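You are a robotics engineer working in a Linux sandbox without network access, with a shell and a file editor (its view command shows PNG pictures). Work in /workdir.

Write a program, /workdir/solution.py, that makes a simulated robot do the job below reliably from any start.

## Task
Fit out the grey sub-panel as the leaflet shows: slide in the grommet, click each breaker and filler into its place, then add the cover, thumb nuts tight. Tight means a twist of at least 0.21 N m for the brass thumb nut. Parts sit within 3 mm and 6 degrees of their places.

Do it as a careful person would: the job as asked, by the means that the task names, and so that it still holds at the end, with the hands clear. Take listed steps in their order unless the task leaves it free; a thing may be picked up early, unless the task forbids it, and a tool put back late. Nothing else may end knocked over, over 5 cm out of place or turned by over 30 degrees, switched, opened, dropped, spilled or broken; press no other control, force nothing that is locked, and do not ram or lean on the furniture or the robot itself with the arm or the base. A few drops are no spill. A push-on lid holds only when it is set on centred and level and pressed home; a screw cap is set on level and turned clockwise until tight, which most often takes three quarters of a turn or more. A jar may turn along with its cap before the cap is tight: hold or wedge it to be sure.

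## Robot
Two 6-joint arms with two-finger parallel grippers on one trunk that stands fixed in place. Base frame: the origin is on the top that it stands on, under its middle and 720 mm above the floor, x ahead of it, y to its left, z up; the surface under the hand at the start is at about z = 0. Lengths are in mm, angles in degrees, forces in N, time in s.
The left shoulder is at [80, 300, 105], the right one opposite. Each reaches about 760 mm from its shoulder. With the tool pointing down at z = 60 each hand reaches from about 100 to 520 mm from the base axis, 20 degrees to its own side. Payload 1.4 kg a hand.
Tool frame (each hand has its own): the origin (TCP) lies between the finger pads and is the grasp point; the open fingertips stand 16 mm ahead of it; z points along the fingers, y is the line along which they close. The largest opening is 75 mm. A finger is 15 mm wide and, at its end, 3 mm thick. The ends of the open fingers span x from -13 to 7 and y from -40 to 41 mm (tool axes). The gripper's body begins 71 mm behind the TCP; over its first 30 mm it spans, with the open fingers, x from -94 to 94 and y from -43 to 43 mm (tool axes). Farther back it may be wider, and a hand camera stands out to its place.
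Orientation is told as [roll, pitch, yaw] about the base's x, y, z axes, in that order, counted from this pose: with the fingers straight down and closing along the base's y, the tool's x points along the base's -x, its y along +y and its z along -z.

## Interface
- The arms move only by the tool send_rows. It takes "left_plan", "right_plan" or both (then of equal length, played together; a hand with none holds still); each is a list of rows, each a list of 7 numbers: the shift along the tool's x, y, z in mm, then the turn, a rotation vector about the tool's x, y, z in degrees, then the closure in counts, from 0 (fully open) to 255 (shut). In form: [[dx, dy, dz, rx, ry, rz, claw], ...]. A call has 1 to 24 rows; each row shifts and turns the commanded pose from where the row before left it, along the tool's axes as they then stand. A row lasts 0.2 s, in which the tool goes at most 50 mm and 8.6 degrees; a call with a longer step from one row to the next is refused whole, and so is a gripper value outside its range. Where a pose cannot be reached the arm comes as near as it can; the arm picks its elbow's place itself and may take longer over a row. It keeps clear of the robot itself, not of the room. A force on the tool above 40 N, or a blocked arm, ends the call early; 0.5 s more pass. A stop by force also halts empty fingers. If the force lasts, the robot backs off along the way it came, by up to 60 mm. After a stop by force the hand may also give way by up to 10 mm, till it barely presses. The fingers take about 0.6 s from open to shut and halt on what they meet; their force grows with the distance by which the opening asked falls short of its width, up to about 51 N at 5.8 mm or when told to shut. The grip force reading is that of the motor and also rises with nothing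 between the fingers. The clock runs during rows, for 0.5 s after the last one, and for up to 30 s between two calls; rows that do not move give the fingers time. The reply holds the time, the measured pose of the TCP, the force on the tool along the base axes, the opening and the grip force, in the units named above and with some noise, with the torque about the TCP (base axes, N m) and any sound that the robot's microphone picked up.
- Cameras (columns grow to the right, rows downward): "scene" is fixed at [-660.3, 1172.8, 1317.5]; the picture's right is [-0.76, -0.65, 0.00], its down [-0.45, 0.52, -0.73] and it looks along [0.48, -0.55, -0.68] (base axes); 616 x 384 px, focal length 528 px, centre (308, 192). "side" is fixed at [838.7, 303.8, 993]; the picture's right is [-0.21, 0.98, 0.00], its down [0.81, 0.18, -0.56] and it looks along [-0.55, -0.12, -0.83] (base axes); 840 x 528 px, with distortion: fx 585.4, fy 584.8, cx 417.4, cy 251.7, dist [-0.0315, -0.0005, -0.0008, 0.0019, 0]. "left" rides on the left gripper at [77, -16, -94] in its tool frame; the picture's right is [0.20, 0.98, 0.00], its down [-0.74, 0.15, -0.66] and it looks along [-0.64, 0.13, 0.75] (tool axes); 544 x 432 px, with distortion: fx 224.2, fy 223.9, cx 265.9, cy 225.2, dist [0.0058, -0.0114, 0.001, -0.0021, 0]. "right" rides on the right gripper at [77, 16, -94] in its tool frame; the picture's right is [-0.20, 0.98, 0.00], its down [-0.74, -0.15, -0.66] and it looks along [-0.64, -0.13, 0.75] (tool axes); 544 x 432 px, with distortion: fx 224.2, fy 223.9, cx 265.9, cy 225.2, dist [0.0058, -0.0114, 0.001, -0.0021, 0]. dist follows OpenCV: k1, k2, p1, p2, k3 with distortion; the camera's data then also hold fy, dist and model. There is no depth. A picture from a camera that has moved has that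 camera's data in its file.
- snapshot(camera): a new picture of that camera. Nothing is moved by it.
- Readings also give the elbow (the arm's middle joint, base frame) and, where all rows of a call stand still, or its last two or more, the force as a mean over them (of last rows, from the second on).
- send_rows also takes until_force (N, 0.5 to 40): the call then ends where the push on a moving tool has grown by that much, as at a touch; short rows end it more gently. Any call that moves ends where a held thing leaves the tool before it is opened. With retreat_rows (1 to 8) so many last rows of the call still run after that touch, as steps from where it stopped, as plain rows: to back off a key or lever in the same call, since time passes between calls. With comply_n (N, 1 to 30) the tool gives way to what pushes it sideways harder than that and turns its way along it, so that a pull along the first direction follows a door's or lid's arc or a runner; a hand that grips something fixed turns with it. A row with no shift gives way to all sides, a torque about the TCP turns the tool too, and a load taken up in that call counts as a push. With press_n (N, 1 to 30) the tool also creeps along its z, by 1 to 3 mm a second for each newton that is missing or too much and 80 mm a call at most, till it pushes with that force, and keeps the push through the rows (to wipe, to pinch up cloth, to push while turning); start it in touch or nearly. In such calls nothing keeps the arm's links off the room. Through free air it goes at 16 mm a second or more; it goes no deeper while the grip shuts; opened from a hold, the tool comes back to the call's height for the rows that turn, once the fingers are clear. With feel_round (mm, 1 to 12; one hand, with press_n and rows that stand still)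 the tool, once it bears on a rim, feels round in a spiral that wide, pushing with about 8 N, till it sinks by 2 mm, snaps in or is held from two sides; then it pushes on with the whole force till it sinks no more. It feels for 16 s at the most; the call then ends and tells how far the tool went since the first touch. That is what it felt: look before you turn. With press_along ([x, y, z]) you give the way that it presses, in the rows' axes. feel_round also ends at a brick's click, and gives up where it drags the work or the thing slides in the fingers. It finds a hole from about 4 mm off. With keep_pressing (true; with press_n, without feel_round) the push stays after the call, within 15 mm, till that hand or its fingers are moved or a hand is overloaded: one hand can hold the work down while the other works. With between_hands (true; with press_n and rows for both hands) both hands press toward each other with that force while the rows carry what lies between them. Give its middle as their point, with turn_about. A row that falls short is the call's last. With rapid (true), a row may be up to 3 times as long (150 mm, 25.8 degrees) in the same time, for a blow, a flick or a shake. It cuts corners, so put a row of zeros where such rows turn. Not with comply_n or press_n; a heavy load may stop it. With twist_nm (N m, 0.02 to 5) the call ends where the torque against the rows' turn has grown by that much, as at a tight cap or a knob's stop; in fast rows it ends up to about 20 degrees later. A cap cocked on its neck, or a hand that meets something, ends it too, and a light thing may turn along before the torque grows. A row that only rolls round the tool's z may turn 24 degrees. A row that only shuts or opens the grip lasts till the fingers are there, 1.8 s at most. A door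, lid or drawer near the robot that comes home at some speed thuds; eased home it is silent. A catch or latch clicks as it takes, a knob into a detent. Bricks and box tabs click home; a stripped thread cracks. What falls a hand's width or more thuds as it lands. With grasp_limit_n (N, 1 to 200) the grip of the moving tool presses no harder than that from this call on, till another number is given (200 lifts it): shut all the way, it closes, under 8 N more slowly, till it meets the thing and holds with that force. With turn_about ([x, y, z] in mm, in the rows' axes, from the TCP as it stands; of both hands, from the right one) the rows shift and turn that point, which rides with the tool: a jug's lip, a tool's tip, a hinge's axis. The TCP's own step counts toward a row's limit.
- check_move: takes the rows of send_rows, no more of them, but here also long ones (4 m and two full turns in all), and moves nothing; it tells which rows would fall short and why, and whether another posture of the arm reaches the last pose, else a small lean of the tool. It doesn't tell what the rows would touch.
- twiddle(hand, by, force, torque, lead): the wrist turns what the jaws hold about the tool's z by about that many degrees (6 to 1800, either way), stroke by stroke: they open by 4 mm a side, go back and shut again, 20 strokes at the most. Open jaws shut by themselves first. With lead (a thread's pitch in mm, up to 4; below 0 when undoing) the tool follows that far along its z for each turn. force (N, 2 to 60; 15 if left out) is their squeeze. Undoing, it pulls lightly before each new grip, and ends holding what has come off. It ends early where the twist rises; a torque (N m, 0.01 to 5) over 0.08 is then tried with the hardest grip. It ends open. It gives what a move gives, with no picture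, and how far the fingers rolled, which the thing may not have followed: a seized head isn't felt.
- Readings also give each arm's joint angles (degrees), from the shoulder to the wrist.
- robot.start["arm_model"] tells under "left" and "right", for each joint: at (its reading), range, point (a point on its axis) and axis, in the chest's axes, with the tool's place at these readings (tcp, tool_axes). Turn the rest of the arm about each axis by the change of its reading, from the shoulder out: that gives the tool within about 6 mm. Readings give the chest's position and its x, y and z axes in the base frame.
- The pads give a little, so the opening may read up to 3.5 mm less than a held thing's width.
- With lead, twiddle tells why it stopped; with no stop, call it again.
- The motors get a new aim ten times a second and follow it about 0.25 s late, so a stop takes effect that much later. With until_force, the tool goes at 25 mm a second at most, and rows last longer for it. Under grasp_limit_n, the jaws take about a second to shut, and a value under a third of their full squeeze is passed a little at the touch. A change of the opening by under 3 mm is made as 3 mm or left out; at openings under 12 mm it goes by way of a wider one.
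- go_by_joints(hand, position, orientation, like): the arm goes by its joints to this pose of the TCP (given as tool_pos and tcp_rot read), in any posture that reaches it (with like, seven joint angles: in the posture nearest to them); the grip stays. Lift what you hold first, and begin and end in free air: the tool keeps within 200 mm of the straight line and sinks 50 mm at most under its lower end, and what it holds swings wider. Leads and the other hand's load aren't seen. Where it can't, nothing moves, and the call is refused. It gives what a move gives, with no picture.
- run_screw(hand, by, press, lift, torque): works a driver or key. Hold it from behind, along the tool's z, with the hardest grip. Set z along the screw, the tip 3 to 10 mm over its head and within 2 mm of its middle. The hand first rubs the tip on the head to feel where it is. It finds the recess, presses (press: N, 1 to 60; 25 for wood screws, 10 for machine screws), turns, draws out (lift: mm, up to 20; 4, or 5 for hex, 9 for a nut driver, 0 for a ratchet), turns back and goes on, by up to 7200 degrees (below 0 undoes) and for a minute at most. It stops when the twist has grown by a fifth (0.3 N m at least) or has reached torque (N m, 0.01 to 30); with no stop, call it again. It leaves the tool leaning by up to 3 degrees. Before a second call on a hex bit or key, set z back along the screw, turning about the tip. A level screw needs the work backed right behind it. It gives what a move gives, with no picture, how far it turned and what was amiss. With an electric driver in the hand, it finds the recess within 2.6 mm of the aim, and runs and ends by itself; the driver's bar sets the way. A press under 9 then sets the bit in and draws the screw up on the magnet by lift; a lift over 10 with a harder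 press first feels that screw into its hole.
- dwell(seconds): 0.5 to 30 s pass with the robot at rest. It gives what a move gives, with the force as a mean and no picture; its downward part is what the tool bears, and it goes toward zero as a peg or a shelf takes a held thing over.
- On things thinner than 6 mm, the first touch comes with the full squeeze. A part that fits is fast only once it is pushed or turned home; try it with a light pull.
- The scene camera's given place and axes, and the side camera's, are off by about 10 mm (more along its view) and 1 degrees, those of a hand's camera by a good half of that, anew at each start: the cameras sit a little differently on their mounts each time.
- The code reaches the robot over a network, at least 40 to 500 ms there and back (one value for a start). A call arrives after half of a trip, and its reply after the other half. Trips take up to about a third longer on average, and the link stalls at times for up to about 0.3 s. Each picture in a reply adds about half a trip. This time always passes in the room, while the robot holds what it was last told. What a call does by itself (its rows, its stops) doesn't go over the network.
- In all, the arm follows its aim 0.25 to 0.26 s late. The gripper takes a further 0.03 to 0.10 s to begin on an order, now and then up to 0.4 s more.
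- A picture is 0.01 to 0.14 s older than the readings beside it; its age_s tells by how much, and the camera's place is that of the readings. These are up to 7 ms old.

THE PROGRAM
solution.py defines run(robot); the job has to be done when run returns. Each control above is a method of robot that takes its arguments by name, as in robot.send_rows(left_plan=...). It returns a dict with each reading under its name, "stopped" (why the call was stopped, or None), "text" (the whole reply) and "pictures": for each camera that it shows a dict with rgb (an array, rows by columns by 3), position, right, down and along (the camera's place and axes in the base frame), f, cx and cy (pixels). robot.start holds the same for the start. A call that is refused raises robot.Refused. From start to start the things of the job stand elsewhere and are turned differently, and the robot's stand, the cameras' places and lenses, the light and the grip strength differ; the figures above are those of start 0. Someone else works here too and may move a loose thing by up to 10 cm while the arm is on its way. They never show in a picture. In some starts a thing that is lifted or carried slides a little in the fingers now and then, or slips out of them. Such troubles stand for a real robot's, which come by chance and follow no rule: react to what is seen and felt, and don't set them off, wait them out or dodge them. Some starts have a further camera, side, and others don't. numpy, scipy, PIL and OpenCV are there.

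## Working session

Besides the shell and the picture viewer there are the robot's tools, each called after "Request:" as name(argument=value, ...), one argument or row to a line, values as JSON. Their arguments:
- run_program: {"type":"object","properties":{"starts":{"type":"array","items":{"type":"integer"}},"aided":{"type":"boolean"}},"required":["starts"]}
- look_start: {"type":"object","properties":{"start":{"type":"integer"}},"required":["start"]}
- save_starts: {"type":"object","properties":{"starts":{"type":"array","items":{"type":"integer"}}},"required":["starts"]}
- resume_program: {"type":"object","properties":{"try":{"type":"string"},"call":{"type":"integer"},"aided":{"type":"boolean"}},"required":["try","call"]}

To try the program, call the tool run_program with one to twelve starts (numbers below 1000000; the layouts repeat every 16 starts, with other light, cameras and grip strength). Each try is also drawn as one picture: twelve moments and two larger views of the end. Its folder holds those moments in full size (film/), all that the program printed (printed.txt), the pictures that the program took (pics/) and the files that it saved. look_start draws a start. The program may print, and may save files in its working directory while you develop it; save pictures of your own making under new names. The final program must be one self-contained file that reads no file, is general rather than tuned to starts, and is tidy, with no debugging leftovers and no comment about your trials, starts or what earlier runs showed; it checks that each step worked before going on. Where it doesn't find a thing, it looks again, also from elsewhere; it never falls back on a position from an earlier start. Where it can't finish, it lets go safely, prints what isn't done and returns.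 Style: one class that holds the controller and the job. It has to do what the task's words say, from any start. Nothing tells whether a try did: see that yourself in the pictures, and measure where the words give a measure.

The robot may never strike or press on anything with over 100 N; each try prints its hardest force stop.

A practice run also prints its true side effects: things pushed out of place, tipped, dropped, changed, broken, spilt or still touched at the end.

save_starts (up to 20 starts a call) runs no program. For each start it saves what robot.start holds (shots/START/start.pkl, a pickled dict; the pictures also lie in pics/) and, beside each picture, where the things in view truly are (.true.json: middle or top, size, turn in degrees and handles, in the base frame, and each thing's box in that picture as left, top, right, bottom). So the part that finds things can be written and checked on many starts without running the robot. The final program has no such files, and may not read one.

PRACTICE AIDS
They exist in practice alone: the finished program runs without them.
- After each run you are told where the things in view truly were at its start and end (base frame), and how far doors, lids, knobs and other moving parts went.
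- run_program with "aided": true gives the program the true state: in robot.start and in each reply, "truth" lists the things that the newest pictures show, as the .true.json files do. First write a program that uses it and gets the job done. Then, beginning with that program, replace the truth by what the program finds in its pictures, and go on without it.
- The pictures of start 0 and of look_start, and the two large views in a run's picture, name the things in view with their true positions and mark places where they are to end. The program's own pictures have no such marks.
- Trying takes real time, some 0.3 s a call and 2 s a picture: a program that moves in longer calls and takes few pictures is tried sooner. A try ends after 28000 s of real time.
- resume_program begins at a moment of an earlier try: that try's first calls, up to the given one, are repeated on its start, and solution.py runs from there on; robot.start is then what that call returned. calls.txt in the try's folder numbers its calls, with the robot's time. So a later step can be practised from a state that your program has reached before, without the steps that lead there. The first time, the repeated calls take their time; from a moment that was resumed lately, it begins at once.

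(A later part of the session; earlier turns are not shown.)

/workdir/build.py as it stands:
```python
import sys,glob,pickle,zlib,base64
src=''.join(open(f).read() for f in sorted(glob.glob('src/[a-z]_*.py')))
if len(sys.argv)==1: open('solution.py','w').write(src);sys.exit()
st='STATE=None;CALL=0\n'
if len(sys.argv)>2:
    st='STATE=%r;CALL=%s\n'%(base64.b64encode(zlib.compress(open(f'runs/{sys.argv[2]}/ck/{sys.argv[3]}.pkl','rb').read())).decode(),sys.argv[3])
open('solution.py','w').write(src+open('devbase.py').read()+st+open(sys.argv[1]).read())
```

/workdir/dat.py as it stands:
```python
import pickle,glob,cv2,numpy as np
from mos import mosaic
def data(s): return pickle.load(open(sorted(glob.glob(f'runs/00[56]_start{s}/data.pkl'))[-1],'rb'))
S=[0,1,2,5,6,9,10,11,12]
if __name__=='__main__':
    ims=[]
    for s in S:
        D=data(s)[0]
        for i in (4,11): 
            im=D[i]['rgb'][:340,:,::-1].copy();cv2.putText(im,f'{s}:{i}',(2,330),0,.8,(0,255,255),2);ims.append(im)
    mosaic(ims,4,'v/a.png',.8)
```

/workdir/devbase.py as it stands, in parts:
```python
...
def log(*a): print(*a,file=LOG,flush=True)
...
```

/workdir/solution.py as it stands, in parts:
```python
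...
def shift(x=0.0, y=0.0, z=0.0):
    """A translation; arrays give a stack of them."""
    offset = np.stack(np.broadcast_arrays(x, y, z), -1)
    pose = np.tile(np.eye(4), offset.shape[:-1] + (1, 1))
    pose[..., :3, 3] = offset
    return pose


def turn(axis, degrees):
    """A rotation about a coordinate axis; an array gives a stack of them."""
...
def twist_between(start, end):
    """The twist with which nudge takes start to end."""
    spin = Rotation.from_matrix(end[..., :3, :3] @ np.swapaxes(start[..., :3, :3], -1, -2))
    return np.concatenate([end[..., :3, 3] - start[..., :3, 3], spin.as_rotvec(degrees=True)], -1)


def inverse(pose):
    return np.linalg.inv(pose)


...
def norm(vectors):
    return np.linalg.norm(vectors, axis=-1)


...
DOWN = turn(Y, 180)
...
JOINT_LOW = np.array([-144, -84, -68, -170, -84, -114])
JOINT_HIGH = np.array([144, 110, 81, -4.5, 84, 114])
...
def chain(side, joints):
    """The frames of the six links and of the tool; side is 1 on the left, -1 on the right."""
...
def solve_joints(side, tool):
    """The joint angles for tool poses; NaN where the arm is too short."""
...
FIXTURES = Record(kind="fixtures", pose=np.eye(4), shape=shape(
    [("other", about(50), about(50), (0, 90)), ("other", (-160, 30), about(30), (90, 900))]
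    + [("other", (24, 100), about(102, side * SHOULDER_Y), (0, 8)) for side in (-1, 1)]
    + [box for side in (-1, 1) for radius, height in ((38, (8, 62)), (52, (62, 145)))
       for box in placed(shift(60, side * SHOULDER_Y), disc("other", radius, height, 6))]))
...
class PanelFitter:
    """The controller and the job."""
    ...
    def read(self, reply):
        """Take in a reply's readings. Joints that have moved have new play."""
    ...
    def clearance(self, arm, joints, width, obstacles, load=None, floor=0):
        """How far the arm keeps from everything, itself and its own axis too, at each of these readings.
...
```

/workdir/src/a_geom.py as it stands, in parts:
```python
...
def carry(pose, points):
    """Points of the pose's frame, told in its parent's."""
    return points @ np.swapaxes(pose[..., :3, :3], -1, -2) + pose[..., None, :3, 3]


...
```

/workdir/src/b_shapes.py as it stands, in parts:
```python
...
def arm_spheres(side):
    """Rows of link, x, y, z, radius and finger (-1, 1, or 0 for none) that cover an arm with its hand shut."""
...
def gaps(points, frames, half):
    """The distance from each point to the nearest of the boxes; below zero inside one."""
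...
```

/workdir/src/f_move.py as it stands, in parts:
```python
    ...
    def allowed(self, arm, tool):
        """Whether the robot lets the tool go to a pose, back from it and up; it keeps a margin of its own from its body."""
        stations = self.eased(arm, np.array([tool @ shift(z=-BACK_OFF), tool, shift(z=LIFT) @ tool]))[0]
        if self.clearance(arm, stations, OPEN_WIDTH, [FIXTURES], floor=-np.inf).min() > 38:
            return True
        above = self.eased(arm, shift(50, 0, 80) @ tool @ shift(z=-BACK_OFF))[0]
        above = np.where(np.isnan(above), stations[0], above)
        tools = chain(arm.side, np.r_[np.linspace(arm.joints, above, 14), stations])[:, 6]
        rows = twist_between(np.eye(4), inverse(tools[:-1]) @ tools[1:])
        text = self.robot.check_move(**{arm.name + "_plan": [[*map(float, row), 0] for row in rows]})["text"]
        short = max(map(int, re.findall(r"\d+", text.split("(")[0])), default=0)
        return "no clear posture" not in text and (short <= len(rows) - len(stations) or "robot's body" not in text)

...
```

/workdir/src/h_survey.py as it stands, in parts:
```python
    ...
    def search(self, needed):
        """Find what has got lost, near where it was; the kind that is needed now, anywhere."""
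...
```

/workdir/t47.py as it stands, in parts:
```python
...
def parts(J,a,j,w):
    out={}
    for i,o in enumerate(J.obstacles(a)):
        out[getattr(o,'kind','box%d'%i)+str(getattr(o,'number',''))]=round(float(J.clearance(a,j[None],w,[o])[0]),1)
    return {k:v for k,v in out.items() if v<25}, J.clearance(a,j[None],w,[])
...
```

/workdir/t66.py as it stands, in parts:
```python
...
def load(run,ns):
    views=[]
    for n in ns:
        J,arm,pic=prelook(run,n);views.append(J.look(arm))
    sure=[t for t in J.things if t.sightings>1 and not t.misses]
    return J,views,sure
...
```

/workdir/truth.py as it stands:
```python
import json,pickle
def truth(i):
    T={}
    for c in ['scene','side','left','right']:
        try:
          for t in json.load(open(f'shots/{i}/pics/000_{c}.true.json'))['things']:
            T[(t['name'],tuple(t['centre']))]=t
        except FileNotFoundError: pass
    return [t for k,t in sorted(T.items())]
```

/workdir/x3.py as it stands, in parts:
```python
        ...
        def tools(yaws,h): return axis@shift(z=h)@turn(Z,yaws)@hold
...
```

```bash
cd /workdir; cat x4.py; echo ----; cat x7.py; echo ----; cat devbase.py; cat src/z_run.py
```

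```text
def run(robot):
    J=begin(robot,STATE,CALL)
    try:
        if not STATE: J.work()
        else:
            if any(a.load for a in J.arms) or TIDY: J.tidy_hand(J.working)
            for place in PLACES[J.done:]: J.fill(place)
            for arm in J.arms: J.park(arm)
    except Exception: J.flush();log(traceback.format_exc());print('FAILED',end=' ')
    print('done',J.done,'calls',J.robot.n,'cpu %.0f'%time.process_time(),'MB',__import__('resource').getrusage(0).ru_maxrss//1000)
TIDY=False
----
MAXERR[0]=14
DROP={'grommet':.9,'cover':.85,'nut':.6};UPTO=14
def run(robot):
    rng=np.random.default_rng(int(robot.start['pictures']['left']['rgb'].sum()))
    dropped=set();old=PanelFitter.fit_in
    def fit_in(s,move,place):
        arm=move.arm
        if s.done not in dropped and rng.random()<DROP.get(place.kind,.0):
            for _ in range(50):
                p=shift(*rng.uniform((-115,-135),(115,135))*(2 if place.kind=='grommet' and rng.random()<.6 else 1),0)@s.panel.pose;T=move.pose.copy()
                if place.kind!='cover': T[:2,3]=p[:2,3]
                else: T[:2,3]+=rng.normal(size=2)*50
                T[Z,3]=max(T[Z,3]+place.lift,86)+rng.uniform(0,25);q=s.eased(arm,s.tool_for(arm,T))[0]
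                if np.isfinite(q).all() and s.clearance(arm,q[None],arm.width,s.obstacles(arm))[0]>10: break
            dropped.add(s.done);s.travel(arm,q);log('DROP',place.kind,(inverse(s.panel.pose)@T)[:3,3].round())
            s.set_fingers(arm,min(75,arm.width+12));s.glide(arm,shift(z=40)@s.tool(arm));s.set_fingers(arm,0)
        dropped.add(s.done)
        return old(s,move,place)
    PanelFitter.fit_in=fit_in
    J=begin(robot,STATE,CALL)
    try:
        if not STATE:
            J.find_panel()
            for arm in J.arms: J.calibrate(arm)
            J.seek(INVENTORY,None,40)
        else:
            dropped.add(J.done);J.tidy_hand(J.working)
        for place in PLACES[J.done:UPTO]: J.fill(place)
        for arm in J.arms: J.park(arm)
    except Exception: J.flush();log(traceback.format_exc());print('FAILED',end=' ')
    print('done',J.done,'calls',J.robot.n,'cpu %.0f'%time.process_time(),'MB',__import__('resource').getrusage(0).ru_maxrss//1000)
----


# ---- development only
import pickle,time,os,base64,zlib,traceback
np.set_printoptions(precision=2,suppress=True,linewidth=200)
LOG=open('log.txt','w')
for d in('ck','lk','ov'): os.makedirs(d,exist_ok=True)
def log(*a): print(*a,file=LOG,flush=True)
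class Spy:
    def __init__(s,r,n=0): s.r=r;s.n=n;s.start=r.start;s.last=None;s.truth=None;s.Refused=r.Refused;s.t=0
    def __getattr__(s,name):
        f=getattr(s.r,name)
        def g(**k):
            s.n+=1;rep=f(**k);s.last=rep;s.t=rep.get('time_s',s.t)
            if name=='check_move': log('  #%d check'%s.n,rep['text'][:150])
            elif name!='snapshot':
                h='left' if 'left_plan' in k or k.get('hand')=='left' else 'right';o={a:b for a,b in k.items() if 'plan' not in a and a!='press_along'}
                extra=[l for l in rep['text'].split('\n') if not l.startswith(('left_','right_','time_s','chest','truth','stops so','left joints','right joints'))]
                log('  #%d %s %s %s t%.0f F%s M%s w%.1f'%(s.n,h[0],len(k.get(h+'_plan',[])),o or '',rep['time_s'],rep[h+'_contact_force'],rep[h+'_moment'],rep[h+'_grip_width']),' '.join(extra)[:300])
            return rep
        return g
import warnings;warnings.filterwarnings('ignore','Gimbal')
def pose6(T): return np.r_[T[:3,3],Rotation.from_matrix(T[:3,:3]).as_euler('xyz',degrees=True)].round()
MAXERR=[12]
SKIP=('robot','view','troubles')
class Dev(PanelFitter):
    view=None
    def blob(s): return pickle.dumps({k:v for k,v in s.__dict__.items() if k not in SKIP})
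    def checkpoint(s,name):
        open('ck/%d.pkl'%s.robot.n,'wb').write(s.blob());log('CK',s.robot.n,name,'t%.0f cpu %.0f'%(s.robot.t,time.process_time()))
    def fit(s,view,thing,*a,**k):
        f=super().fit(view,thing,*a,**k)
        if f and hasattr(thing,'number'): view.dots[thing.number]=(edge_pixels(view,f.edges,f.pose)[1],f.agrees)
        view.last=f;return f
    def track(s,view,thing):
        p=thing.pose;view.last=None;r=super().track(view,thing);f=view.last
        if r is not None and f: view.notes.append('%s%d:%.2f/%.1f%s'%(thing.kind[:3],thing.number,f.share,norm((f.pose-p)[:3,3]),'' if r else '!'))
        return r
    def flush(s):
        view,s.view=s.view,None
        if not view: return
        im=cv2.resize((255*np.clip(view.rgb[:340,:,::-1],0,1)**.8).astype(np.uint8),None,fx=1.5,fy=1.5,interpolation=cv2.INTER_CUBIC)
        for u,ok in view.dots.values():
            for p,w in zip(u,ok): cv2.circle(im,tuple((((p+.5)*1.5-.5)*16).astype(int).tolist()),12,(0,255,0) if w else (0,0,255),-1,cv2.LINE_AA,4)
        cv2.putText(im,str(view.n),(2,im.shape[0]-6),0,.8,(0,255,255),2);cv2.imwrite('ov/%d.jpg'%view.n,im)
        log('  #%d look %s'%(view.n,view.arm.name[0]),' '.join(view.notes))
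    def send(s,*a,**k): s.flush();return super().send(*a,**k)
    def glance(s,arm):
        s.flush();pre=s.blob();v=s.view=super().glance(arm);v.n=s.robot.n;v.last=None;v.truth=s.robot.last.get('truth');v.dots={};v.notes=[]
        open('lk/%d.pkl'%v.n,'wb').write(zlib.compress(pickle.dumps((pre,arm.name,v.lens,s.robot.last.get('truth'))),1));return v
    def measure_load(s,view):
        g=view.arm.load.grip;t=view.arm.load;f=PanelFitter.fit(s,view,t,t.pose,t.pose,np.eye(6)*1e-4,3);r=super().measure_load(view);w=twist_between(g,t.grip)
        view.notes.append('LOAD %s %.2f>%.2f %s'%(r,f.share if f else 0,view.last.share if view.last else 0,w[[0,2,4]].round(1)));return r
    def take(s,m):
        s.flush();log('TAKE %s%d %s tilt %d w %d at %s -> %s last %s cost %.0f'%(m.thing.kind,m.thing.number,m.arm.name,m.hold.tilt,m.hold.width,pose6(m.thing.pose),pose6(m.pose),m.last,m.cost));return super().take(m)
    def shove(s,m):
        s.flush();log('SHOVE %s%d %s at %s -> %s room %.1f'%(m.thing.kind,m.thing.number,m.arm.name,pose6(m.thing.pose),pose6(m.pose),m.room));return super().shove(m)
    def glide(s,arm,tool,*a,**k):
        r=super().glide(arm,tool,*a,**k);log('     miss',twist_between(tool,s.tool(arm)).round(1));return r
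    def advance(s,place):
        s.flush();s.checkpoint('advance %d %s missing %s'%(s.done,place.kind,s.missing()))
        try: return super().advance(place)
        except Exception as e:
            s.flush();log('ERR',e,'' if type(e) is RuntimeError else traceback.format_exc());print(s.robot.n,e,end='; ');s.robot.errors=s.robot.__dict__.get('errors',0)+1
            if s.robot.errors>MAXERR[0]: raise KeyError('too many')
            raise
    def tidy_hand(s,arm):
        s.flush();s.checkpoint('tidy')
        try: return super().tidy_hand(arm)
        except Exception as e: s.flush();log('ERR',e,'' if type(e) is RuntimeError else traceback.format_exc());print(s.robot.n,'tidy:',e,end='; ');raise
    def screw_down(s,arm,place):
        r=super().screw_down(arm,place);log('SCREWED',r);return r
    def check_place(s,arm,thing,pose):
        try: return super().check_place(arm,thing,pose)
        finally:
            f=s.view.last;s.view.notes.append('PLACED %s %s'%(thing.kind,f and ('%.2f'%f.share,twist_between(pose,f.pose).round(1))))
    def seek_stray(s,kind,last,views):
        near=last[:3,3];n0=s.entered;s.flush();tr=[(t['centre'],t['tilt']) for v in views[::-1] for t in (v.truth or []) if kind in t['name'] and norm(np.array(t['centre'][:2])-near[:2])<300]
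        log('STRAY?',kind,near.round(),[v.n for v in views],'truth',sorted({(tuple(c),t) for c,t in tr})[:4]);super().seek_stray(kind,last,views);log('  entered',[(t.number,t.stray) for t in s.things if t.kind==kind and t.number>n0])
_stray_pose=stray_pose
def stray_pose(clues,kind,*a):
    r=_stray_pose(clues,kind,*a);log('  STRAY=',carry(r.pose,SHAPES[kind].middle[None])[0].round(),'tilt %.0f'%np.degrees(np.arccos(r.pose[2,2])),'colour %.1f edges %.1f showing %.1f gap %.1f'%(r.colour,r.edges,r.showing,r.gap),pose6(r.pose));return r
def begin(robot,state=None,n=0):
    if state is None: return Dev(Spy(robot))
    J=Dev.__new__(Dev);J.__dict__.update(pickle.loads(zlib.decompress(base64.b64decode(state))));J.robot=Spy(robot,n);J.troubles=(RuntimeError,ValueError,robot.Refused);J.losses=[(k,shift(*p) if p.ndim==1 else p) for k,p in J.losses];J.read(robot.start)
    for t in J.things+[a.load for a in J.arms if a.load]: t.__dict__.setdefault('stray',False)
    for t in J.things+[a.load for a in J.arms if a.load]:
        if len(t.votes)!=len(CLOUD_ROWS): t.votes=1.*(CLOUD_NAMES==t.kind)+(t.kind=='white')*(CLOUD_NAMES=='light')
    return J
def _wrap(name):
    f=getattr(PanelFitter,name)
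    def g(s,arm,*a,**k):
        r=f(s,arm,*a,**k)
        if arm.load and arm.load.kind==PLACES[s.done].kind:
            w=twist_between(s.goal(PLACES[s.done],arm.load),arm.load.pose)
            if abs(w[:2]).max()<20: log('     == '+name,w.round(1))
        return r
    setattr(Dev,name,g)
for _n in('settle','press'): _wrap(_n)

    def give_up(self, trouble):
        """Tell what is left to do, leave what is held on the table and get the hands clear."""
        print(f"Stopped: {trouble}. Not done:", ", ".join([place.kind for place in PLACES[self.done:]] + ["parking the arms"]))
        for arm in sorted(self.arms, key=lambda arm: arm is not self.working):
            for step in (self.tidy_hand, self.tidy_hand, self.park):
                try:
                    step(arm)
                except self.troubles as error:
                    print(f"The {arm.name} hand is not clear: {error}.")


def run(robot):
    fitter = PanelFitter(robot)
    try:
        fitter.work()
    except fitter.troubles as trouble:
        fitter.give_up(trouble)
```

```bash
cd /workdir; cat > x8.py <<'E'
def run(robot):
    J=PanelFitter(robot);rng=np.random.default_rng(int(robot.start['pictures']['left']['rgb'].sum()));out=[];t0=time.time()
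    while len(out)<700 and time.time()-t0<420:
        arm=J.arms[rng.integers(2)];s=arm.side
        x,y,z=rng.uniform((-20,-60,10),(210,470,45));r,p,w=rng.uniform((-48,-48,-180),(48,48,180))
        T=shift(x,s*y,z)@turn(X,r)@turn(Y,p)@turn(Z,w)@DOWN
        if T[Z,Z]>-.62: continue
        d=-T[:3,Z]+rng.normal(size=3)*.3+np.array([.6,0,0])*rng.random();d/=norm(d)
        Ts=shift(*np.outer(d,np.linspace(120,0,13)))@T
        q=solve_joints(s,Ts)
        if not np.isfinite(q).all() or (np.minimum(q-JOINT_LOW,JOINT_HIGH-q)<2).any(): continue
        c=J.clearance(arm,q,75,[FIXTURES],floor=-np.inf)
        if c[0]<30 or c[-1]>36: continue
        qs=np.r_[np.linspace(arm.joints,q[0],13),q[1:]];tools=chain(s,qs)[:,6]
        rows=twist_between(np.eye(4),inverse(tools[:-1])@tools[1:]);claw=int(rng.choice((0,255)))
        try: text=robot.check_move(**{arm.name+'_plan':[[*map(float,row),claw] for row in rows]})['text']
        except robot.Refused as e: text='REF '+str(e)
        out.append((s,qs[1:],claw,text))
    pickle.dump(out,open('chk.pkl','wb'));print(len(out))
E
python3 build.py x8.py; python3 -c "import ast;ast.parse(open('solution.py').read())" && echo ok
```

```text
ok
```

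Request:
run_program(
  starts=[6,12,22],
  aided=true,
)

```text
start 6: the program ran to its end; ended at 245 s after 700 calls; force stops 0; side effects: none; picture: runs/033_start6/film.png
truly, at the start (base frame, mm): black cable grommet middle [246.0, 546.0, 17.0], turned -123.0 degrees; grey panel cover middle [394.0, 383.0, 13.0], turned 4.0 degrees; green double breaker middle [436.0, -53.0, 25.0], turned 104.0 degrees; yellow single breaker middle [346.0, -282.0, 12.0], turned 11.0 degrees; blue single breaker middle [81.0, -152.0, 12.0], turned 2.0 degrees; yellow single breaker middle [372.0, -172.0, 12.0], turned 56.0 degrees; white blank filler middle [244.0, -212.0, 12.0], turned -126.0 degrees; blue single breaker middle [430.0, -388.0, 12.0], turned 167.0 degrees; white blank filler middle [230.0, -406.0, 12.0], turned -79.0 degrees; yellow single breaker middle [460.0, 42.0, 12.0], turned -173.0 degrees; blue single breaker middle [110.0, -8.0, 12.0], turned 47.0 degrees; red double breaker middle [496.0, -227.0, 25.0], turned -50.0 degrees; brass thumb nut middle [440.0, 548.0, 9.0], turned 73.0 degrees; brass thumb nut middle [456.0, 201.0, 9.0], turned -32.0 degrees; leaflet middle [619.0, 40.0, 133.0], turned -90.0 degrees
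truly, at the end (base frame, mm): black cable grommet middle [246.0, 546.0, 17.0], turned -123.0 degrees; grey panel cover middle [394.0, 383.0, 13.0], turned 4.0 degrees; green double breaker middle [436.0, -53.0, 25.0], turned 104.0 degrees; yellow single breaker middle [346.0, -282.0, 12.0], turned 11.0 degrees; blue single breaker middle [81.0, -152.0, 12.0], turned 2.0 degrees; yellow single breaker middle [372.0, -172.0, 12.0], turned 56.0 degrees; white blank filler middle [244.0, -212.0, 12.0], turned -126.0 degrees; blue single breaker middle [430.0, -388.0, 12.0], turned 167.0 degrees; white blank filler middle [230.0, -406.0, 12.0], turned -79.0 degrees; yellow single breaker middle [460.0, 42.0, 12.0], turned -173.0 degrees; blue single breaker middle [110.0, -8.0, 12.0], turned 47.0 degrees; red double breaker middle [496.0, -227.0, 25.0], turned -50.0 degrees; brass thumb nut middle [440.0, 548.0, 9.0], turned 73.0 degrees; brass thumb nut middle [456.0, 201.0, 9.0], turned -32.0 degrees; leaflet middle [619.0, 40.0, 133.0], turned -90.0 degrees
700

start 12: the program ran to its end; ended at 198 s after 700 calls; force stops 0; side effects: none; picture: runs/033_start12/film.png
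truly, at the start (base frame, mm): black cable grommet middle [305.0, 291.0, 17.0], turned -27.0 degrees; grey panel cover middle [314.0, 120.0, 13.0], turned 6.0 degrees; green double breaker middle [508.0, -537.0, 25.0], turned -59.0 degrees; yellow single breaker middle [171.0, -493.0, 12.0], turned -23.0 degrees; blue single breaker middle [298.0, -481.0, 12.0], turned 175.0 degrees; yellow single breaker middle [128.0, -117.0, 12.0], turned 128.0 degrees; white blank filler middle [254.0, -376.0, 12.0], turned -81.0 degrees; blue single breaker middle [139.0, -623.0, 12.0], turned -24.0 degrees; white blank filler middle [296.0, -569.0, 12.0], turned -178.0 degrees; yellow single breaker middle [149.0, -210.0, 12.0], turned 81.0 degrees; blue single breaker middle [461.0, -303.0, 12.0], turned 20.0 degrees; red double breaker middle [421.0, -437.0, 25.0], turned -144.0 degrees; brass thumb nut middle [294.0, 376.0, 9.0], turned -40.0 degrees; brass thumb nut middle [487.0, 341.0, 9.0], turned -35.0 degrees; leaflet middle [619.0, -160.0, 133.0], turned -90.0 degrees
truly, at the end (base frame, mm): black cable grommet middle [305.0, 291.0, 17.0], turned -27.0 degrees; grey panel cover middle [314.0, 120.0, 13.0], turned 6.0 degrees; green double breaker middle [508.0, -537.0, 25.0], turned -59.0 degrees; yellow single breaker middle [171.0, -493.0, 12.0], turned -23.0 degrees; blue single breaker middle [298.0, -481.0, 12.0], turned 175.0 degrees; yellow single breaker middle [128.0, -117.0, 12.0], turned 128.0 degrees; white blank filler middle [254.0, -376.0, 12.0], turned -81.0 degrees; blue single breaker middle [139.0, -623.0, 12.0], turned -24.0 degrees; white blank filler middle [296.0, -569.0, 12.0], turned -178.0 degrees; yellow single breaker middle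 [149.0, -210.0, 12.0], turned 81.0 degrees; blue single breaker middle [461.0, -303.0, 12.0], turned 20.0 degrees; red double breaker middle [421.0, -437.0, 25.0], turned -144.0 degrees; brass thumb nut middle [294.0, 376.0, 9.0], turned -40.0 degrees; brass thumb nut middle [487.0, 341.0, 9.0], turned -35.0 degrees; leaflet middle [619.0, -160.0, 133.0], turned -90.0 degrees
700

start 22: the program ran to its end; ended at 74 s after 700 calls; force stops 0; side effects: none; picture: runs/033_start22/film.png
truly, at the start (base frame, mm): black cable grommet middle [246.0, 546.0, 17.0], turned -123.0 degrees; grey panel cover middle [394.0, 383.0, 13.0], turned 4.0 degrees; green double breaker middle [436.0, -53.0, 25.0], turned 104.0 degrees; yellow single breaker middle [346.0, -282.0, 12.0], turned 11.0 degrees; blue single breaker middle [81.0, -152.0, 12.0], turned 2.0 degrees; yellow single breaker middle [372.0, -172.0, 12.0], turned 56.0 degrees; white blank filler middle [244.0, -212.0, 12.0], turned -126.0 degrees; blue single breaker middle [430.0, -388.0, 12.0], turned 167.0 degrees; white blank filler middle [230.0, -406.0, 12.0], turned -79.0 degrees; yellow single breaker middle [460.0, 42.0, 12.0], turned -173.0 degrees; blue single breaker middle [110.0, -8.0, 12.0], turned 47.0 degrees; red double breaker middle [496.0, -227.0, 25.0], turned -50.0 degrees; brass thumb nut middle [440.0, 548.0, 9.0], turned 73.0 degrees; brass thumb nut middle [456.0, 201.0, 9.0], turned -32.0 degrees; leaflet middle [619.0, 40.0, 133.0], turned -90.0 degrees
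truly, at the end (base frame, mm): black cable grommet middle [246.0, 546.0, 17.0], turned -123.0 degrees; grey panel cover middle [394.0, 383.0, 13.0], turned 4.0 degrees; green double breaker middle [436.0, -53.0, 25.0], turned 104.0 degrees; yellow single breaker middle [346.0, -282.0, 12.0], turned 11.0 degrees; blue single breaker middle [81.0, -152.0, 12.0], turned 2.0 degrees; yellow single breaker middle [372.0, -172.0, 12.0], turned 56.0 degrees; white blank filler middle [244.0, -212.0, 12.0], turned -126.0 degrees; blue single breaker middle [430.0, -388.0, 12.0], turned 167.0 degrees; white blank filler middle [230.0, -406.0, 12.0], turned -79.0 degrees; yellow single breaker middle [460.0, 42.0, 12.0], turned -173.0 degrees; blue single breaker middle [110.0, -8.0, 12.0], turned 47.0 degrees; red double breaker middle [496.0, -227.0, 25.0], turned -50.0 degrees; brass thumb nut middle [440.0, 548.0, 9.0], turned 73.0 degrees; brass thumb nut middle [456.0, 201.0, 9.0], turned -32.0 degrees; leaflet middle [619.0, 40.0, 133.0], turned -90.0 degrees
700
```

```bash
cd /workdir; export OMP_NUM_THREADS=1 OPENBLAS_NUM_THREADS=1; cat > t82.py <<'E'
from dev import *
from collections import Counter
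D=sum([pickle.load(open(f,'rb')) for f in glob.glob('runs/033_*/chk.pkl')],[])
print(Counter(re.sub(r'[\d.]+','N',re.sub(r'(\d+, )+','',t))[:130] for *_,t in D).most_common(12))
P=[]
for s,qs,claw,t in D:
    if t.startswith('REF'): continue
    rows=list(map(int,re.findall(r"\d+",t.split("(")[0])))
    if not rows: P.append((s,qs[-1],claw,1));continue
    if "robot's body" not in t or rows[0]<14: continue
    P.append((s,qs[rows[0]-1],claw,0));P.append((s,qs[rows[0]-2],claw,1))
print(len(P),sum(p[3] for p in P));pickle.dump(P,open('/tmp/P.pkl','wb'))
for d in D[:400]:
    if 'body' in d[3] and np.random.rand()<.05: print(d[3])
E
python3 t82.py
```

```text
[('every row is in reach', 1187), ("left hand would fall short: row N (row N: the arm would meet the robot's body; short by N mm and N degrees; no clear posture reach", 449), ("right hand would fall short: row N (row N: the arm would meet the robot's body; short by N mm and N degrees; no clear posture reac", 444), ("right hand would fall short: row N (row N: the arm would meet the robot's body; short by N mm and N degrees; another posture of th", 13), ("left hand would fall short: row N (row N: the arm would meet the robot's body; short by N mm and N degrees; another posture of the", 7)]
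2991 2089
right hand would fall short: row 22, 23, 24 (row 22: the arm would meet the robot's body; short by 10.0 mm and 0.0 degrees; no clear posture reaches the last pose from here; it does with the tool turned by [-11.0, 9.0, -5.0] degrees about the base axes)
left hand would fall short: row 18, 19, 20, 21, 22, 23, 24 (row 18: the arm would meet the robot's body; short by 4.0 mm and 0.0 degrees; no clear posture reaches the last pose from here; it does with the tool turned by [-28.0, 12.0, -2.0] degrees about the base axes)
left hand would fall short: row 23, 24 (row 23: the arm would meet the robot's body; short by 5.0 mm and 0.0 degrees; no clear posture reaches the last pose from here)
right hand would fall short: row 23, 24 (row 23: the arm would meet the robot's body; short by 11.0 mm and 0.0 degrees; no clear posture reaches the last pose from here; it does with the tool turned by [25.0, 5.0, -15.0] degrees about the base axes)
left hand would fall short: row 23, 24 (row 23: the arm would meet the robot's body; short by 9.0 mm and 0.0 degrees; no clear posture reaches the last pose from here)
right hand would fall short: row 22, 23, 24 (row 22: the arm would meet the robot's body; short by 5.0 mm and 0.0 degrees; no clear posture reaches the last pose from here; it does with the tool turned by [18.0, 21.0, 11.0] degrees about the base axes)
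right hand would fall short: row 19, 20, 21, 22, 23, 24 (row 19: the arm would meet the robot's body; short by 9.0 mm and 0.0 degrees; no clear posture reaches the last pose from here; it does with the tool turned by [-4.0, 10.0, -11.0] degrees about the base axes)
left hand would fall short: row 24 (row 24: the arm would meet the robot's body; short by 10.0 mm and 0.0 degrees; no clear posture reaches the last pose from here; it does with the tool turned by [-12.0, 9.0, -2.0] degrees about the base axes)
left hand would fall short: row 18, 19, 20, 21, 22, 23, 24 (row 18: the arm would meet the robot's body; short by 10.0 mm and 0.0 degrees; no clear posture reaches the last pose from here)
left hand would fall short: row 24 (row 24: the arm would meet the robot's body; short by 4.0 mm and 0.0 degrees; no clear posture reaches the last pose from here; it does with the tool turned by [-14.0, 5.0, -2.0] degrees about the base axes)
```

```bash
cd /workdir; export OMP_NUM_THREADS=1 OPENBLAS_NUM_THREADS=1; cat > t83.py <<'E'
from dev import *
P=pickle.load(open('/tmp/P.pkl','rb'))
ok=np.array([p[3] for p in P],bool);side=np.array([p[0] for p in P]);Q=np.array([p[1] for p in P]);claw=np.array([p[2] for p in P])
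def pts(s,q,width):
    sp=arm_spheres(s);L=chain(s,q)
    p=np.concatenate([carry(L[:,l],sp[sp[:,0]==l,1:4]) for l in (1,2,3,6)],1)
    p+=(sp[:,5]*width/2)[...,None]*L[:,6,None,:3,Y];p[...,1]*=s;return p,sp,L
sp=arm_spheres(1)
PT=np.zeros((len(Q),len(sp),3));TL=np.zeros((len(Q),4,4))
for s in(1,-1): PT[side==s],_,L=pts(s,Q[side==s],75);TL[side==s]=L[:,6]
groups={'fore':(sp[:,0]==2),'wrist':sp[:,0]==3,'motor':(sp[:,0]==6)&(sp[:,4]==42),'rail':(sp[:,0]==6)&(sp[:,4]==13),'cam':(sp[:,0]==6)&np.isin(sp[:,4],(14,16)),'bar':(sp[:,0]==6)&(sp[:,4]==12.3),'fing':sp[:,5]!=0}
B=FIXTURES.shape;parts={'mast':[0],'post':[1],'plate':[2,3],'cyl':[4,5,6,10,11,12],'sh':[7,8,9,13,14,15]}
F={}
for pn,ix in parts.items():
    d=gaps(PT.reshape(-1,3),B.frames[ix],B.half[ix]).reshape(len(Q),-1)-sp[:,4]
    for gn,m in groups.items(): F[gn,pn]=d[:,m].min(1)
for k,v in F.items():
    if v.min()<45: print(k,'ok: lowest',np.percentile(v[ok],(0,.2,1,3)).round(),'bad n<thr',(v[~ok]<np.percentile(v[ok],.2)).sum(),'of',(~ok).sum())
pickle.dump((PT,TL,ok,side,claw,sp,Q),open('/tmp/PT.pkl','wb'))
E
python3 t83.py
```

```text
('fore', 'mast') ok: lowest [ 46.  84. 102. 114.] bad n<thr 3 of 902
('wrist', 'mast') ok: lowest [-38.  10.  32.  51.] bad n<thr 1 of 902
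('motor', 'mast') ok: lowest [-6.  5. 24. 36.] bad n<thr 4 of 902
('rail', 'mast') ok: lowest [-21.  -8.   2.  12.] bad n<thr 7 of 902
('cam', 'mast') ok: lowest [-35. -27. -18.   0.] bad n<thr 5 of 902
('bar', 'mast') ok: lowest [-27. -22. -10.   0.] bad n<thr 5 of 902
('fing', 'mast') ok: lowest [-25. -23. -16. -12.] bad n<thr 15 of 902
('fore', 'post') ok: lowest [-25. -11.   8.  27.] bad n<thr 4 of 902
('wrist', 'post') ok: lowest [-43. -26. -11.   3.] bad n<thr 4 of 902
('motor', 'post') ok: lowest [-8.  4. 19. 30.] bad n<thr 4 of 902
('rail', 'post') ok: lowest [-19. -11.   1.  12.] bad n<thr 6 of 902
('cam', 'post') ok: lowest [-38. -30. -18.   0.] bad n<thr 3 of 902
('bar', 'post') ok: lowest [-31. -22. -13.  -1.] bad n<thr 10 of 902
('fing', 'post') ok: lowest [-11.  -5.   2.   8.] bad n<thr 18 of 902
('rail', 'plate') ok: lowest [30. 37. 48. 56.] bad n<thr 4 of 902
('cam', 'plate') ok: lowest [-5. 15. 27. 38.] bad n<thr 2 of 902
('bar', 'plate') ok: lowest [ 9. 17. 31. 40.] bad n<thr 5 of 902
('fing', 'plate') ok: lowest [-6. -3.  6. 14.] bad n<thr 4 of 902
('wrist', 'cyl') ok: lowest [40. 56. 64. 80.] bad n<thr 4 of 902
('motor', 'cyl') ok: lowest [37. 46. 59. 72.] bad n<thr 3 of 902
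('rail', 'cyl') ok: lowest [26. 29. 39. 52.] bad n<thr 9 of 902
('cam', 'cyl') ok: lowest [-4.  3. 17. 27.] bad n<thr 9 of 902
('bar', 'cyl') ok: lowest [ 6. 16. 33. 47.] bad n<thr 6 of 902
('fing', 'cyl') ok: lowest [-4.  6. 18. 28.] bad n<thr 13 of 902
('fore', 'sh') ok: lowest [13. 22. 31. 49.] bad n<thr 0 of 902
('wrist', 'sh') ok: lowest [-15.  -8.   3.  20.] bad n<thr 6 of 902
('motor', 'sh') ok: lowest [-8.  1. 18. 28.] bad n<thr 5 of 902
('rail', 'sh') ok: lowest [ 2. 11. 15. 22.] bad n<thr 19 of 902
('cam', 'sh') ok: lowest [-22. -19. -14.  -9.] bad n<thr 17 of 902
('bar', 'sh') ok: lowest [-0.  6. 19. 26.] bad n<thr 7 of 902
('fing', 'sh') ok: lowest [-7.  1.  3. 10.] bad n<thr 28 of 902
```

```bash
cd /workdir; export OMP_NUM_THREADS=1 OPENBLAS_NUM_THREADS=1; cat > t84.py <<'E'
from dev import *
PT,TL,ok,side,claw,sp,Q=pickle.load(open('/tmp/PT.pkl','rb'))
groups={'wrist':sp[:,0]==3,'motor':(sp[:,0]==6)&(sp[:,4]==42),'rail':(sp[:,0]==6)&(sp[:,4]==13),'cam':(sp[:,0]==6)&np.isin(sp[:,4],(14,16)),'bar':(sp[:,0]==6)&(sp[:,4]==12.3),'fing':sp[:,5]!=0}
ims=[]
for gn in('motor','fing','cam'):
    im=np.full((560,380,3),255,np.uint8);c=PT[:,groups[gn]].mean(1)
    f=lambda x,y:(int(x+100),int(500-y))
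    cv2.rectangle(im,f(-50,-50),f(50,50),(0,0,0));cv2.circle(im,f(60,300),52,(0,0,0));cv2.rectangle(im,f(24,198),f(100,402),(0,0,0))
    for p,o in zip(c,ok):
        if o: cv2.circle(im,f(*p[:2]),1,(0,160,0),-1)
    for p,o in zip(c,ok):
        if not o: cv2.circle(im,f(*p[:2]),2,(0,0,255),-1)
    cv2.putText(im,gn,(5,20),0,.7,(0,0,0));ims.append(im)
cv2.imwrite('v/a.png',np.hstack(ims))
E
python3 t84.py
```

```text
(no output)
```

View /workdir/v/a.png

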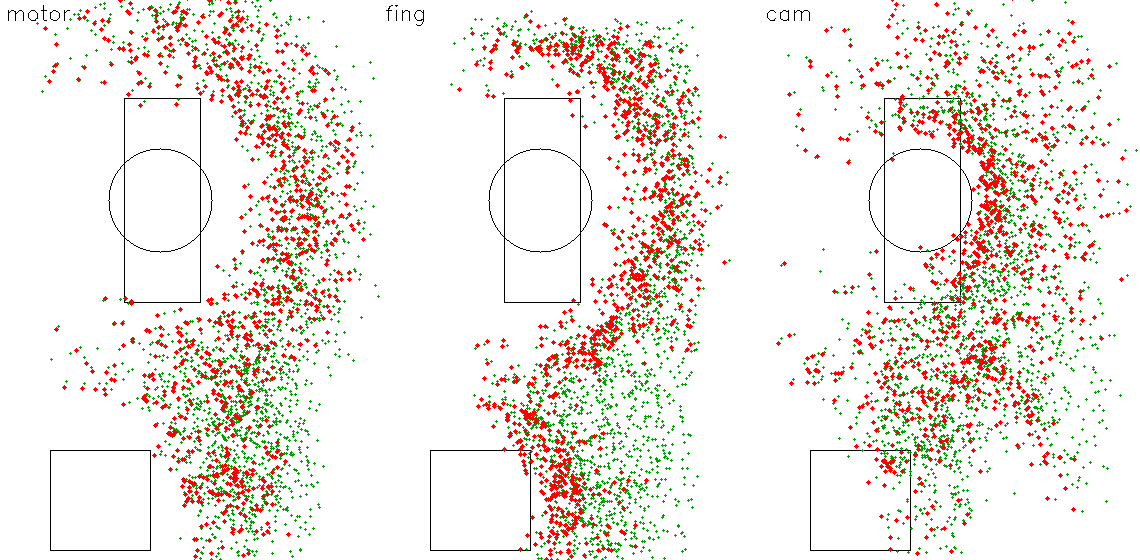

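```bash
cd /workdir; export OMP_NUM_THREADS=1 OPENBLAS_NUM_THREADS=1; cat > t85.py <<'E'
exec(open('t83.py').read().split('for k,v in F')[0])
from scipy.optimize import minimize
keys=[k for k in F if F[k].min()<45];M=np.array([F[k] for k in keys]).T
for name,sel in(('foot',TL[:,1,3]*side>170),('mast',TL[:,1,3]*side<=170)):
    def loss(t,T=3):
        m=-np.log(np.exp(-(M[sel]-t)/2).sum(1))*2
        return np.logaddexp(0,-np.where(ok[sel],1,-1)*m/T).mean()
    r=minimize(loss,np.full(len(keys),10.),method='L-BFGS-B');t=r.x;m=(M[sel]-t).min(1);w=(M[sel]-t).argmin(1)
    print(name,r.fun,'acc',((m>0)==ok[sel]).mean(),'bad m pct',np.percentile(m[~ok[sel]],(5,50,90,97,100)).round(),'ok m pct',np.percentile(m[ok[sel]],(0,1,5,20)).round())
    print([(keys[i],round(t[i]),int((w[~ok[sel]]==i).sum())) for i in np.unique(w[~ok[sel]])])
    for c in(0,255): print(c,np.median(m[~ok[sel]&(claw[sel]==c)]))
    for s in(1,-1): print(s,np.median(m[~ok[sel]&(side[sel]==s)]))
E
python3 t85.py
```

```text
foot 0.8320611487278928 acc 0.706 bad m pct [-14.  -1.  11.  21.  30.] ok m pct [-28. -17.  -9.  -0.]
[(('wrist', 'mast'), 24, 3), (('bar', 'mast'), 38, 4), (('wrist', 'post'), 14, 1), (('cam', 'plate'), 21, 8), (('bar', 'plate'), 37, 39), (('fing', 'plate'), 16, 107), (('rail', 'sh'), 17, 31), (('cam', 'sh'), -9, 165), (('bar', 'sh'), 15, 20), (('fing', 'sh'), 10, 165)]
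0 -0.934513329714612
255 -1.0384795059025258
1 -0.722280042518527
-1 -1.524684663589782
mast 0.5153011232894383 acc 0.7773306505700872 bad m pct [-13.  -0.   9.  13.  21.] ok m pct [-23. -13.  -5.   3.]
[(('wrist', 'mast'), -42, 1), (('cam', 'mast'), -28, 10), (('bar', 'mast'), -19, 16), (('fing', 'mast'), -11, 201), (('cam', 'post'), -35, 4), (('bar', 'post'), -30, 2), (('fing', 'post'), -7, 8), (('cam', 'plate'), 18, 8), (('bar', 'plate'), 24, 13), (('fing', 'plate'), 7, 10), (('motor', 'sh'), 24, 7), (('cam', 'sh'), -4, 18), (('fing', 'sh'), 33, 61)]
0 0.7595682970030699
255 -1.4295722587668518
1 -0.44739523913689094
-1 -0.18467620103088755
```

```bash
cd /workdir; export OMP_NUM_THREADS=1 OPENBLAS_NUM_THREADS=1; cat > t86.py <<'E'
from dev import *
from scipy.optimize import least_squares
D=sum([pickle.load(open(f,'rb')) for f in sorted(glob.glob('runs/033_*/chk.pkl'))],[])
Bq=[];Oq=[]
for i,(s,qs,claw,t) in enumerate(D):
    rows=list(map(int,re.findall(r"\d+",t.split("(")[0])))
    if not rows: Oq.append((s,qs[-1]));continue
    if "robot's body" not in t or rows[0]<14: continue
    d=float(re.search(r'short by ([\d.]+)',t)[1]);f=np.clip((d-2.5)/10,0,1)
    Bq.append((s,qs[rows[0]-1]*(1-f)+qs[rows[0]-2]*f,i//700))
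def tools(L):
    T=np.array([chain(l[0],l[1])[6] for l in L]);s=np.array([l[0] for l in L]);M=np.tile(np.eye(4),(len(L),1,1));M[:,1,1]=s
    return M@T@M
TB,TO=tools(Bq),tools(Oq);run=np.array([b[2] for b in Bq])
pickle.dump((TB,TO,run),open('/tmp/TB.pkl','wb'))
def box(p,c,h):
    b=np.abs(p-c)-np.abs(h);return norm(b.clip(0))+b.max(-1).clip(None,0)
def model(x,T,parts=False):
    S=x[16:].reshape(-1,4);p=carry(T,S[:,:3]);r=S[:,3]
    d0=box(p,np.array([x[0],300,0]),np.array([x[1],x[2],x[3]]))
    q=p-np.array([x[4],300,0]);q[...,2]-=np.clip(q[...,2],0,x[5]);d1=norm(q)-x[6]
    d2=box(p,np.array([0,0,0]),np.array([x[7],x[8],x[9]]))-x[10]
    q=p-np.array([x[11],300,x[12]]);d3=norm(q)-x[13]
    d=np.stack([d0,d1,d2,d3],-1)-r[:,None]
    return d if parts else d.min((1,2))
def res(x): return np.r_[model(x,TB),model(x,TO).clip(None,0),(x-x0)*.02]
rng=np.random.default_rng(int(sys.argv[1]));best=None
for tr in range(4):
    S=np.array([(0,30,0,10),(0,-30,0,10),(-30,30,-40,20),(-30,-30,-40,20),(-80,40,-65,15),(-80,-40,-65,15),(85,-16,-100,10),(-44,0,-125,45)])+rng.normal(size=(8,4))*5
    x0=np.r_[62,38,100,8,60,60,45,35,35,90,5,70,105,55,0,0,S.ravel()]
    r=least_squares(res,x0,loss='soft_l1',f_scale=2,max_nfev=60)
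    print(tr,r.cost,np.percentile(model(r.x,TB),(1,10,50,90,99)).round(1),np.percentile(model(r.x,TO),(0,1,5)).round(1),flush=True)
    if best is None or r.cost<best.cost: best=r
x=best.x;print(x[:16].round());print(x[16:].reshape(-1,4).round());d=model(x,TB,True);w=d.reshape(len(d),-1).argmin(1);print(np.bincount(w,minlength=32).reshape(-1,4))
for k in range(3): print(k,np.percentile(model(x,TB[run==k]),(10,50,90)))
E
time python3 t86.py 0
```

```text
0 5245.456308523293 [-14.2  -6.4   0.3   5.8  16.3] [-14.1  -5.2   0.5]
1 5359.669988879561 [-14.1  -6.4   0.3   6.5  14.5] [-13.9  -6.8   0.7]
2 5285.543129270168 [-13.6  -6.2   0.2   6.5  16.6] [-15.2  -6.4   0.6]
3 5477.139367646549 [-14.6  -6.3   0.3   6.4  13.5] [-18.3  -7.1   0.4]
[ 60.  14.  86.  45.  37.  60.  25.  -0.  -0.  50.  26.  59. 104.  43.   0.   0.]
[[  -5.   36.    0.   37.]
 [  -4.  -34.   -1.   38.]
 [ -19.   25.  -57.   65.]
 [ -18.  -19.  -59.   70.]
 [ -71.   49.  -61.   41.]
 [ -76.  -59.  -56.   31.]
 [  93.  -20. -101.   30.]
 [ -70.    5. -107.   63.]]
[[ 72   0  32   2]
 [ 62   0 131   2]
 [ 62   0   8  95]
 [ 33   0  24  64]
 [ 36   0   5  18]
 [ 13   0  26  14]
 [ 20   0  13 167]
 [  0   0   3   0]]
0 [-6.52  0.47  5.97]
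1 [-6.01  0.3   5.62]
2 [-6.38  0.33  6.41]
real	0m39.505s
user	0m38.779s
sys	0m0.129s
```

```bash
cd /workdir; export OMP_NUM_THREADS=1 OPENBLAS_NUM_THREADS=1; cat > t87.py <<'E'
from dev import *
from scipy.optimize import least_squares
D=sum([pickle.load(open(f,'rb')) for f in sorted(glob.glob('runs/033_*/chk.pkl'))],[])
Bq=[];Oq=[]
for i,(s,qs,claw,t) in enumerate(D):
    rows=list(map(int,re.findall(r"\d+",t.split("(")[0])));T0=chain(s,qs[0]-(qs[1]-qs[0]))[6]
    if not rows: Oq.append((s,qs[-1],T0,i//700));continue
    if "robot's body" not in t or rows[0]<14: continue
    d=float(re.search(r'short by ([\d.]+)',t)[1]);f=np.clip((d-2.5)/10,0,1)
    Bq.append((s,qs[rows[0]-1]*(1-f)+qs[rows[0]-2]*f,T0,i//700))
print({(b[0],b[3]):b[2][:3,3].round(1).tolist() for b in Bq})
def tools(L):
    T=np.array([inverse(l[2])@chain(l[0],l[1])[6] for l in L]);s=np.array([l[0] for l in L]);M=np.tile(np.eye(4),(len(L),1,1));M[:,1,1]=s
    return M@T@M
TB,TO=tools(Bq),tools(Oq);run=np.array([b[3] for b in Bq])
def box(p,c,h):
    b=np.abs(p-c)-np.abs(h);return norm(b.clip(0))+b.max(-1).clip(None,0)
def model(x,T,parts=False):
    T=shift(x[14],300,x[15])@DOWN@T
    S=x[16:].reshape(-1,4);p=carry(T,S[:,:3]);r=S[:,3]
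    d0=box(p,np.array([x[0],300,0]),np.array([x[1],x[2],x[3]]))
    q=p-np.array([x[4],300,0]);q[...,2]-=np.clip(q[...,2],0,x[5]);d1=norm(q)-x[6]
    d2=box(p,np.array([0,0,0]),np.array([x[7],x[8],x[9]]))-x[10]
    q=p-np.array([x[11],300,x[12]]);d3=norm(q)-x[13]
    d=np.stack([d0,d1,d2,d3],-1)-r[:,None]
    return d if parts else d.min((1,2))
def res(x): return np.r_[model(x,TB),model(x,TO).clip(None,0),(x-x0)*.02]
rng=np.random.default_rng(int(sys.argv[1]));best=None
for tr in range(4):
    S=np.array([(0,30,0,30),(0,-30,0,30),(-20,20,-55,60),(-20,-20,-55,60),(-80,40,-65,35),(-80,-40,-65,35),(85,-16,-100,30),(-44,0,-125,55)])+rng.normal(size=(8,4))*5
    x0=np.r_[62,20,90,30,60,60,35,5,5,50,25,60,105,45,400,125,S.ravel()]
    r=least_squares(res,x0,loss='soft_l1',f_scale=2,max_nfev=60)
    print(tr,r.cost,np.percentile(model(r.x,TB),(1,10,50,90,99)).round(1),np.percentile(model(r.x,TO),(0,1,5)).round(1),flush=True)
    if best is None or r.cost<best.cost: best=r
x=best.x;print(x[:16].round());print(x[16:].reshape(-1,4).round());d=model(x,TB,True);w=d.reshape(len(d),-1).argmin(1);print(np.bincount(w,minlength=32).reshape(-1,4))
for k in range(3): print(k,np.percentile(model(x,TB[run==k]),(10,50,90)))
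E
time python3 t87.py 0
```

```text
{(-1, 0): [398.1, -297.0, 121.0], (1, 0): [396.5, 297.2, 114.0], (-1, 1): [396.1, -296.8, 123.0], (1, 1): [397.6, 296.8, 116.0], (1, 2): [397.7, 296.6, 115.7], (-1, 2): [395.6, -297.0, 123.0]}
0 5799.539529865442 [-14.3  -7.    0.2   6.8  16. ] [-15.5  -6.2   0.7]
1 5866.637101658871 [-14.8  -7.1   0.4   6.9  17.1] [-15.2  -5.9   0.8]
2 5797.866973855202 [-14.9  -7.    0.2   6.9  15.8] [-15.7  -6.2   0.7]
3 5817.694355291125 [-14.4  -7.1   0.2   6.8  15.7] [-15.9  -6.3   0.7]
[ 65.  13.  84.  42.  49.  60.  23.  -0.   0.  41.  29.  62. 102.  42. 400. 125.]
[[  -4.   36.    4.   38.]
 [  -5.  -35.   -1.   40.]
 [ -20.   24.  -57.   68.]
 [ -20.  -19.  -58.   71.]
 [ -71.   50.  -61.   44.]
 [ -78.  -59.  -56.   33.]
 [  92.  -20.  -99.   32.]
 [ -62.   -1. -128.   61.]]
[[ 69   0  32   1]
 [ 62   0 132   3]
 [ 68   0   8  91]
 [ 34   0  22  64]
 [ 35   0   6  19]
 [ 12   0  28  13]
 [ 22   0  13 166]
 [  0   0   1   1]]
0 [-7.07 -0.01  6.03]
1 [-7.03  0.39  6.7 ]
2 [-6.6   0.55  7.39]
real	0m39.568s
user	0m37.649s
sys	0m1.341s
```

```bash
cd /workdir; sed -i 's/^    while len(out)<700/    for arm in J.arms: J.set_fingers(arm,0)\n    while len(out)<1000/' x8.py; python3 build.py x8.py; tail -18 solution.py | head -5
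```

```text
    for arm in J.arms: J.set_fingers(arm,0)
    while len(out)<1000 and time.time()-t0<420:
        arm=J.arms[rng.integers(2)];s=arm.side
        x,y,z=rng.uniform((-20,-60,10),(210,470,45));r,p,w=rng.uniform((-48,-48,-180),(48,48,180))
        T=shift(x,s*y,z)@turn(X,r)@turn(Y,p)@turn(Z,w)@DOWN
```

Request:
run_program(
  starts=[6],
  aided=true,
)

```text
start 6: the program ran to its end; ended at 353 s after 1002 calls; force stops 0; side effects: none; picture: runs/034_start6/film.png
truly, at the start (base frame, mm): black cable grommet middle [246.0, 546.0, 17.0], turned -123.0 degrees; grey panel cover middle [394.0, 383.0, 13.0], turned 4.0 degrees; green double breaker middle [436.0, -53.0, 25.0], turned 104.0 degrees; yellow single breaker middle [346.0, -282.0, 12.0], turned 11.0 degrees; blue single breaker middle [81.0, -152.0, 12.0], turned 2.0 degrees; yellow single breaker middle [372.0, -172.0, 12.0], turned 56.0 degrees; white blank filler middle [244.0, -212.0, 12.0], turned -126.0 degrees; blue single breaker middle [430.0, -388.0, 12.0], turned 167.0 degrees; white blank filler middle [230.0, -406.0, 12.0], turned -79.0 degrees; yellow single breaker middle [460.0, 42.0, 12.0], turned -173.0 degrees; blue single breaker middle [110.0, -8.0, 12.0], turned 47.0 degrees; red double breaker middle [496.0, -227.0, 25.0], turned -50.0 degrees; brass thumb nut middle [440.0, 548.0, 9.0], turned 73.0 degrees; brass thumb nut middle [456.0, 201.0, 9.0], turned -32.0 degrees; leaflet middle [619.0, 40.0, 133.0], turned -90.0 degrees
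truly, at the end (base frame, mm): black cable grommet middle [246.0, 546.0, 17.0], turned -123.0 degrees; grey panel cover middle [394.0, 383.0, 13.0], turned 4.0 degrees; green double breaker middle [436.0, -53.0, 25.0], turned 104.0 degrees; yellow single breaker middle [346.0, -282.0, 12.0], turned 11.0 degrees; blue single breaker middle [81.0, -152.0, 12.0], turned 2.0 degrees; yellow single breaker middle [372.0, -172.0, 12.0], turned 56.0 degrees; white blank filler middle [244.0, -212.0, 12.0], turned -126.0 degrees; blue single breaker middle [430.0, -388.0, 12.0], turned 167.0 degrees; white blank filler middle [230.0, -406.0, 12.0], turned -79.0 degrees; yellow single breaker middle [460.0, 42.0, 12.0], turned -173.0 degrees; blue single breaker middle [110.0, -8.0, 12.0], turned 47.0 degrees; red double breaker middle [496.0, -227.0, 25.0], turned -50.0 degrees; brass thumb nut middle [440.0, 548.0, 9.0], turned 73.0 degrees; brass thumb nut middle [456.0, 201.0, 9.0], turned -32.0 degrees; leaflet middle [619.0, 40.0, 133.0], turned -90.0 degrees
1000
```

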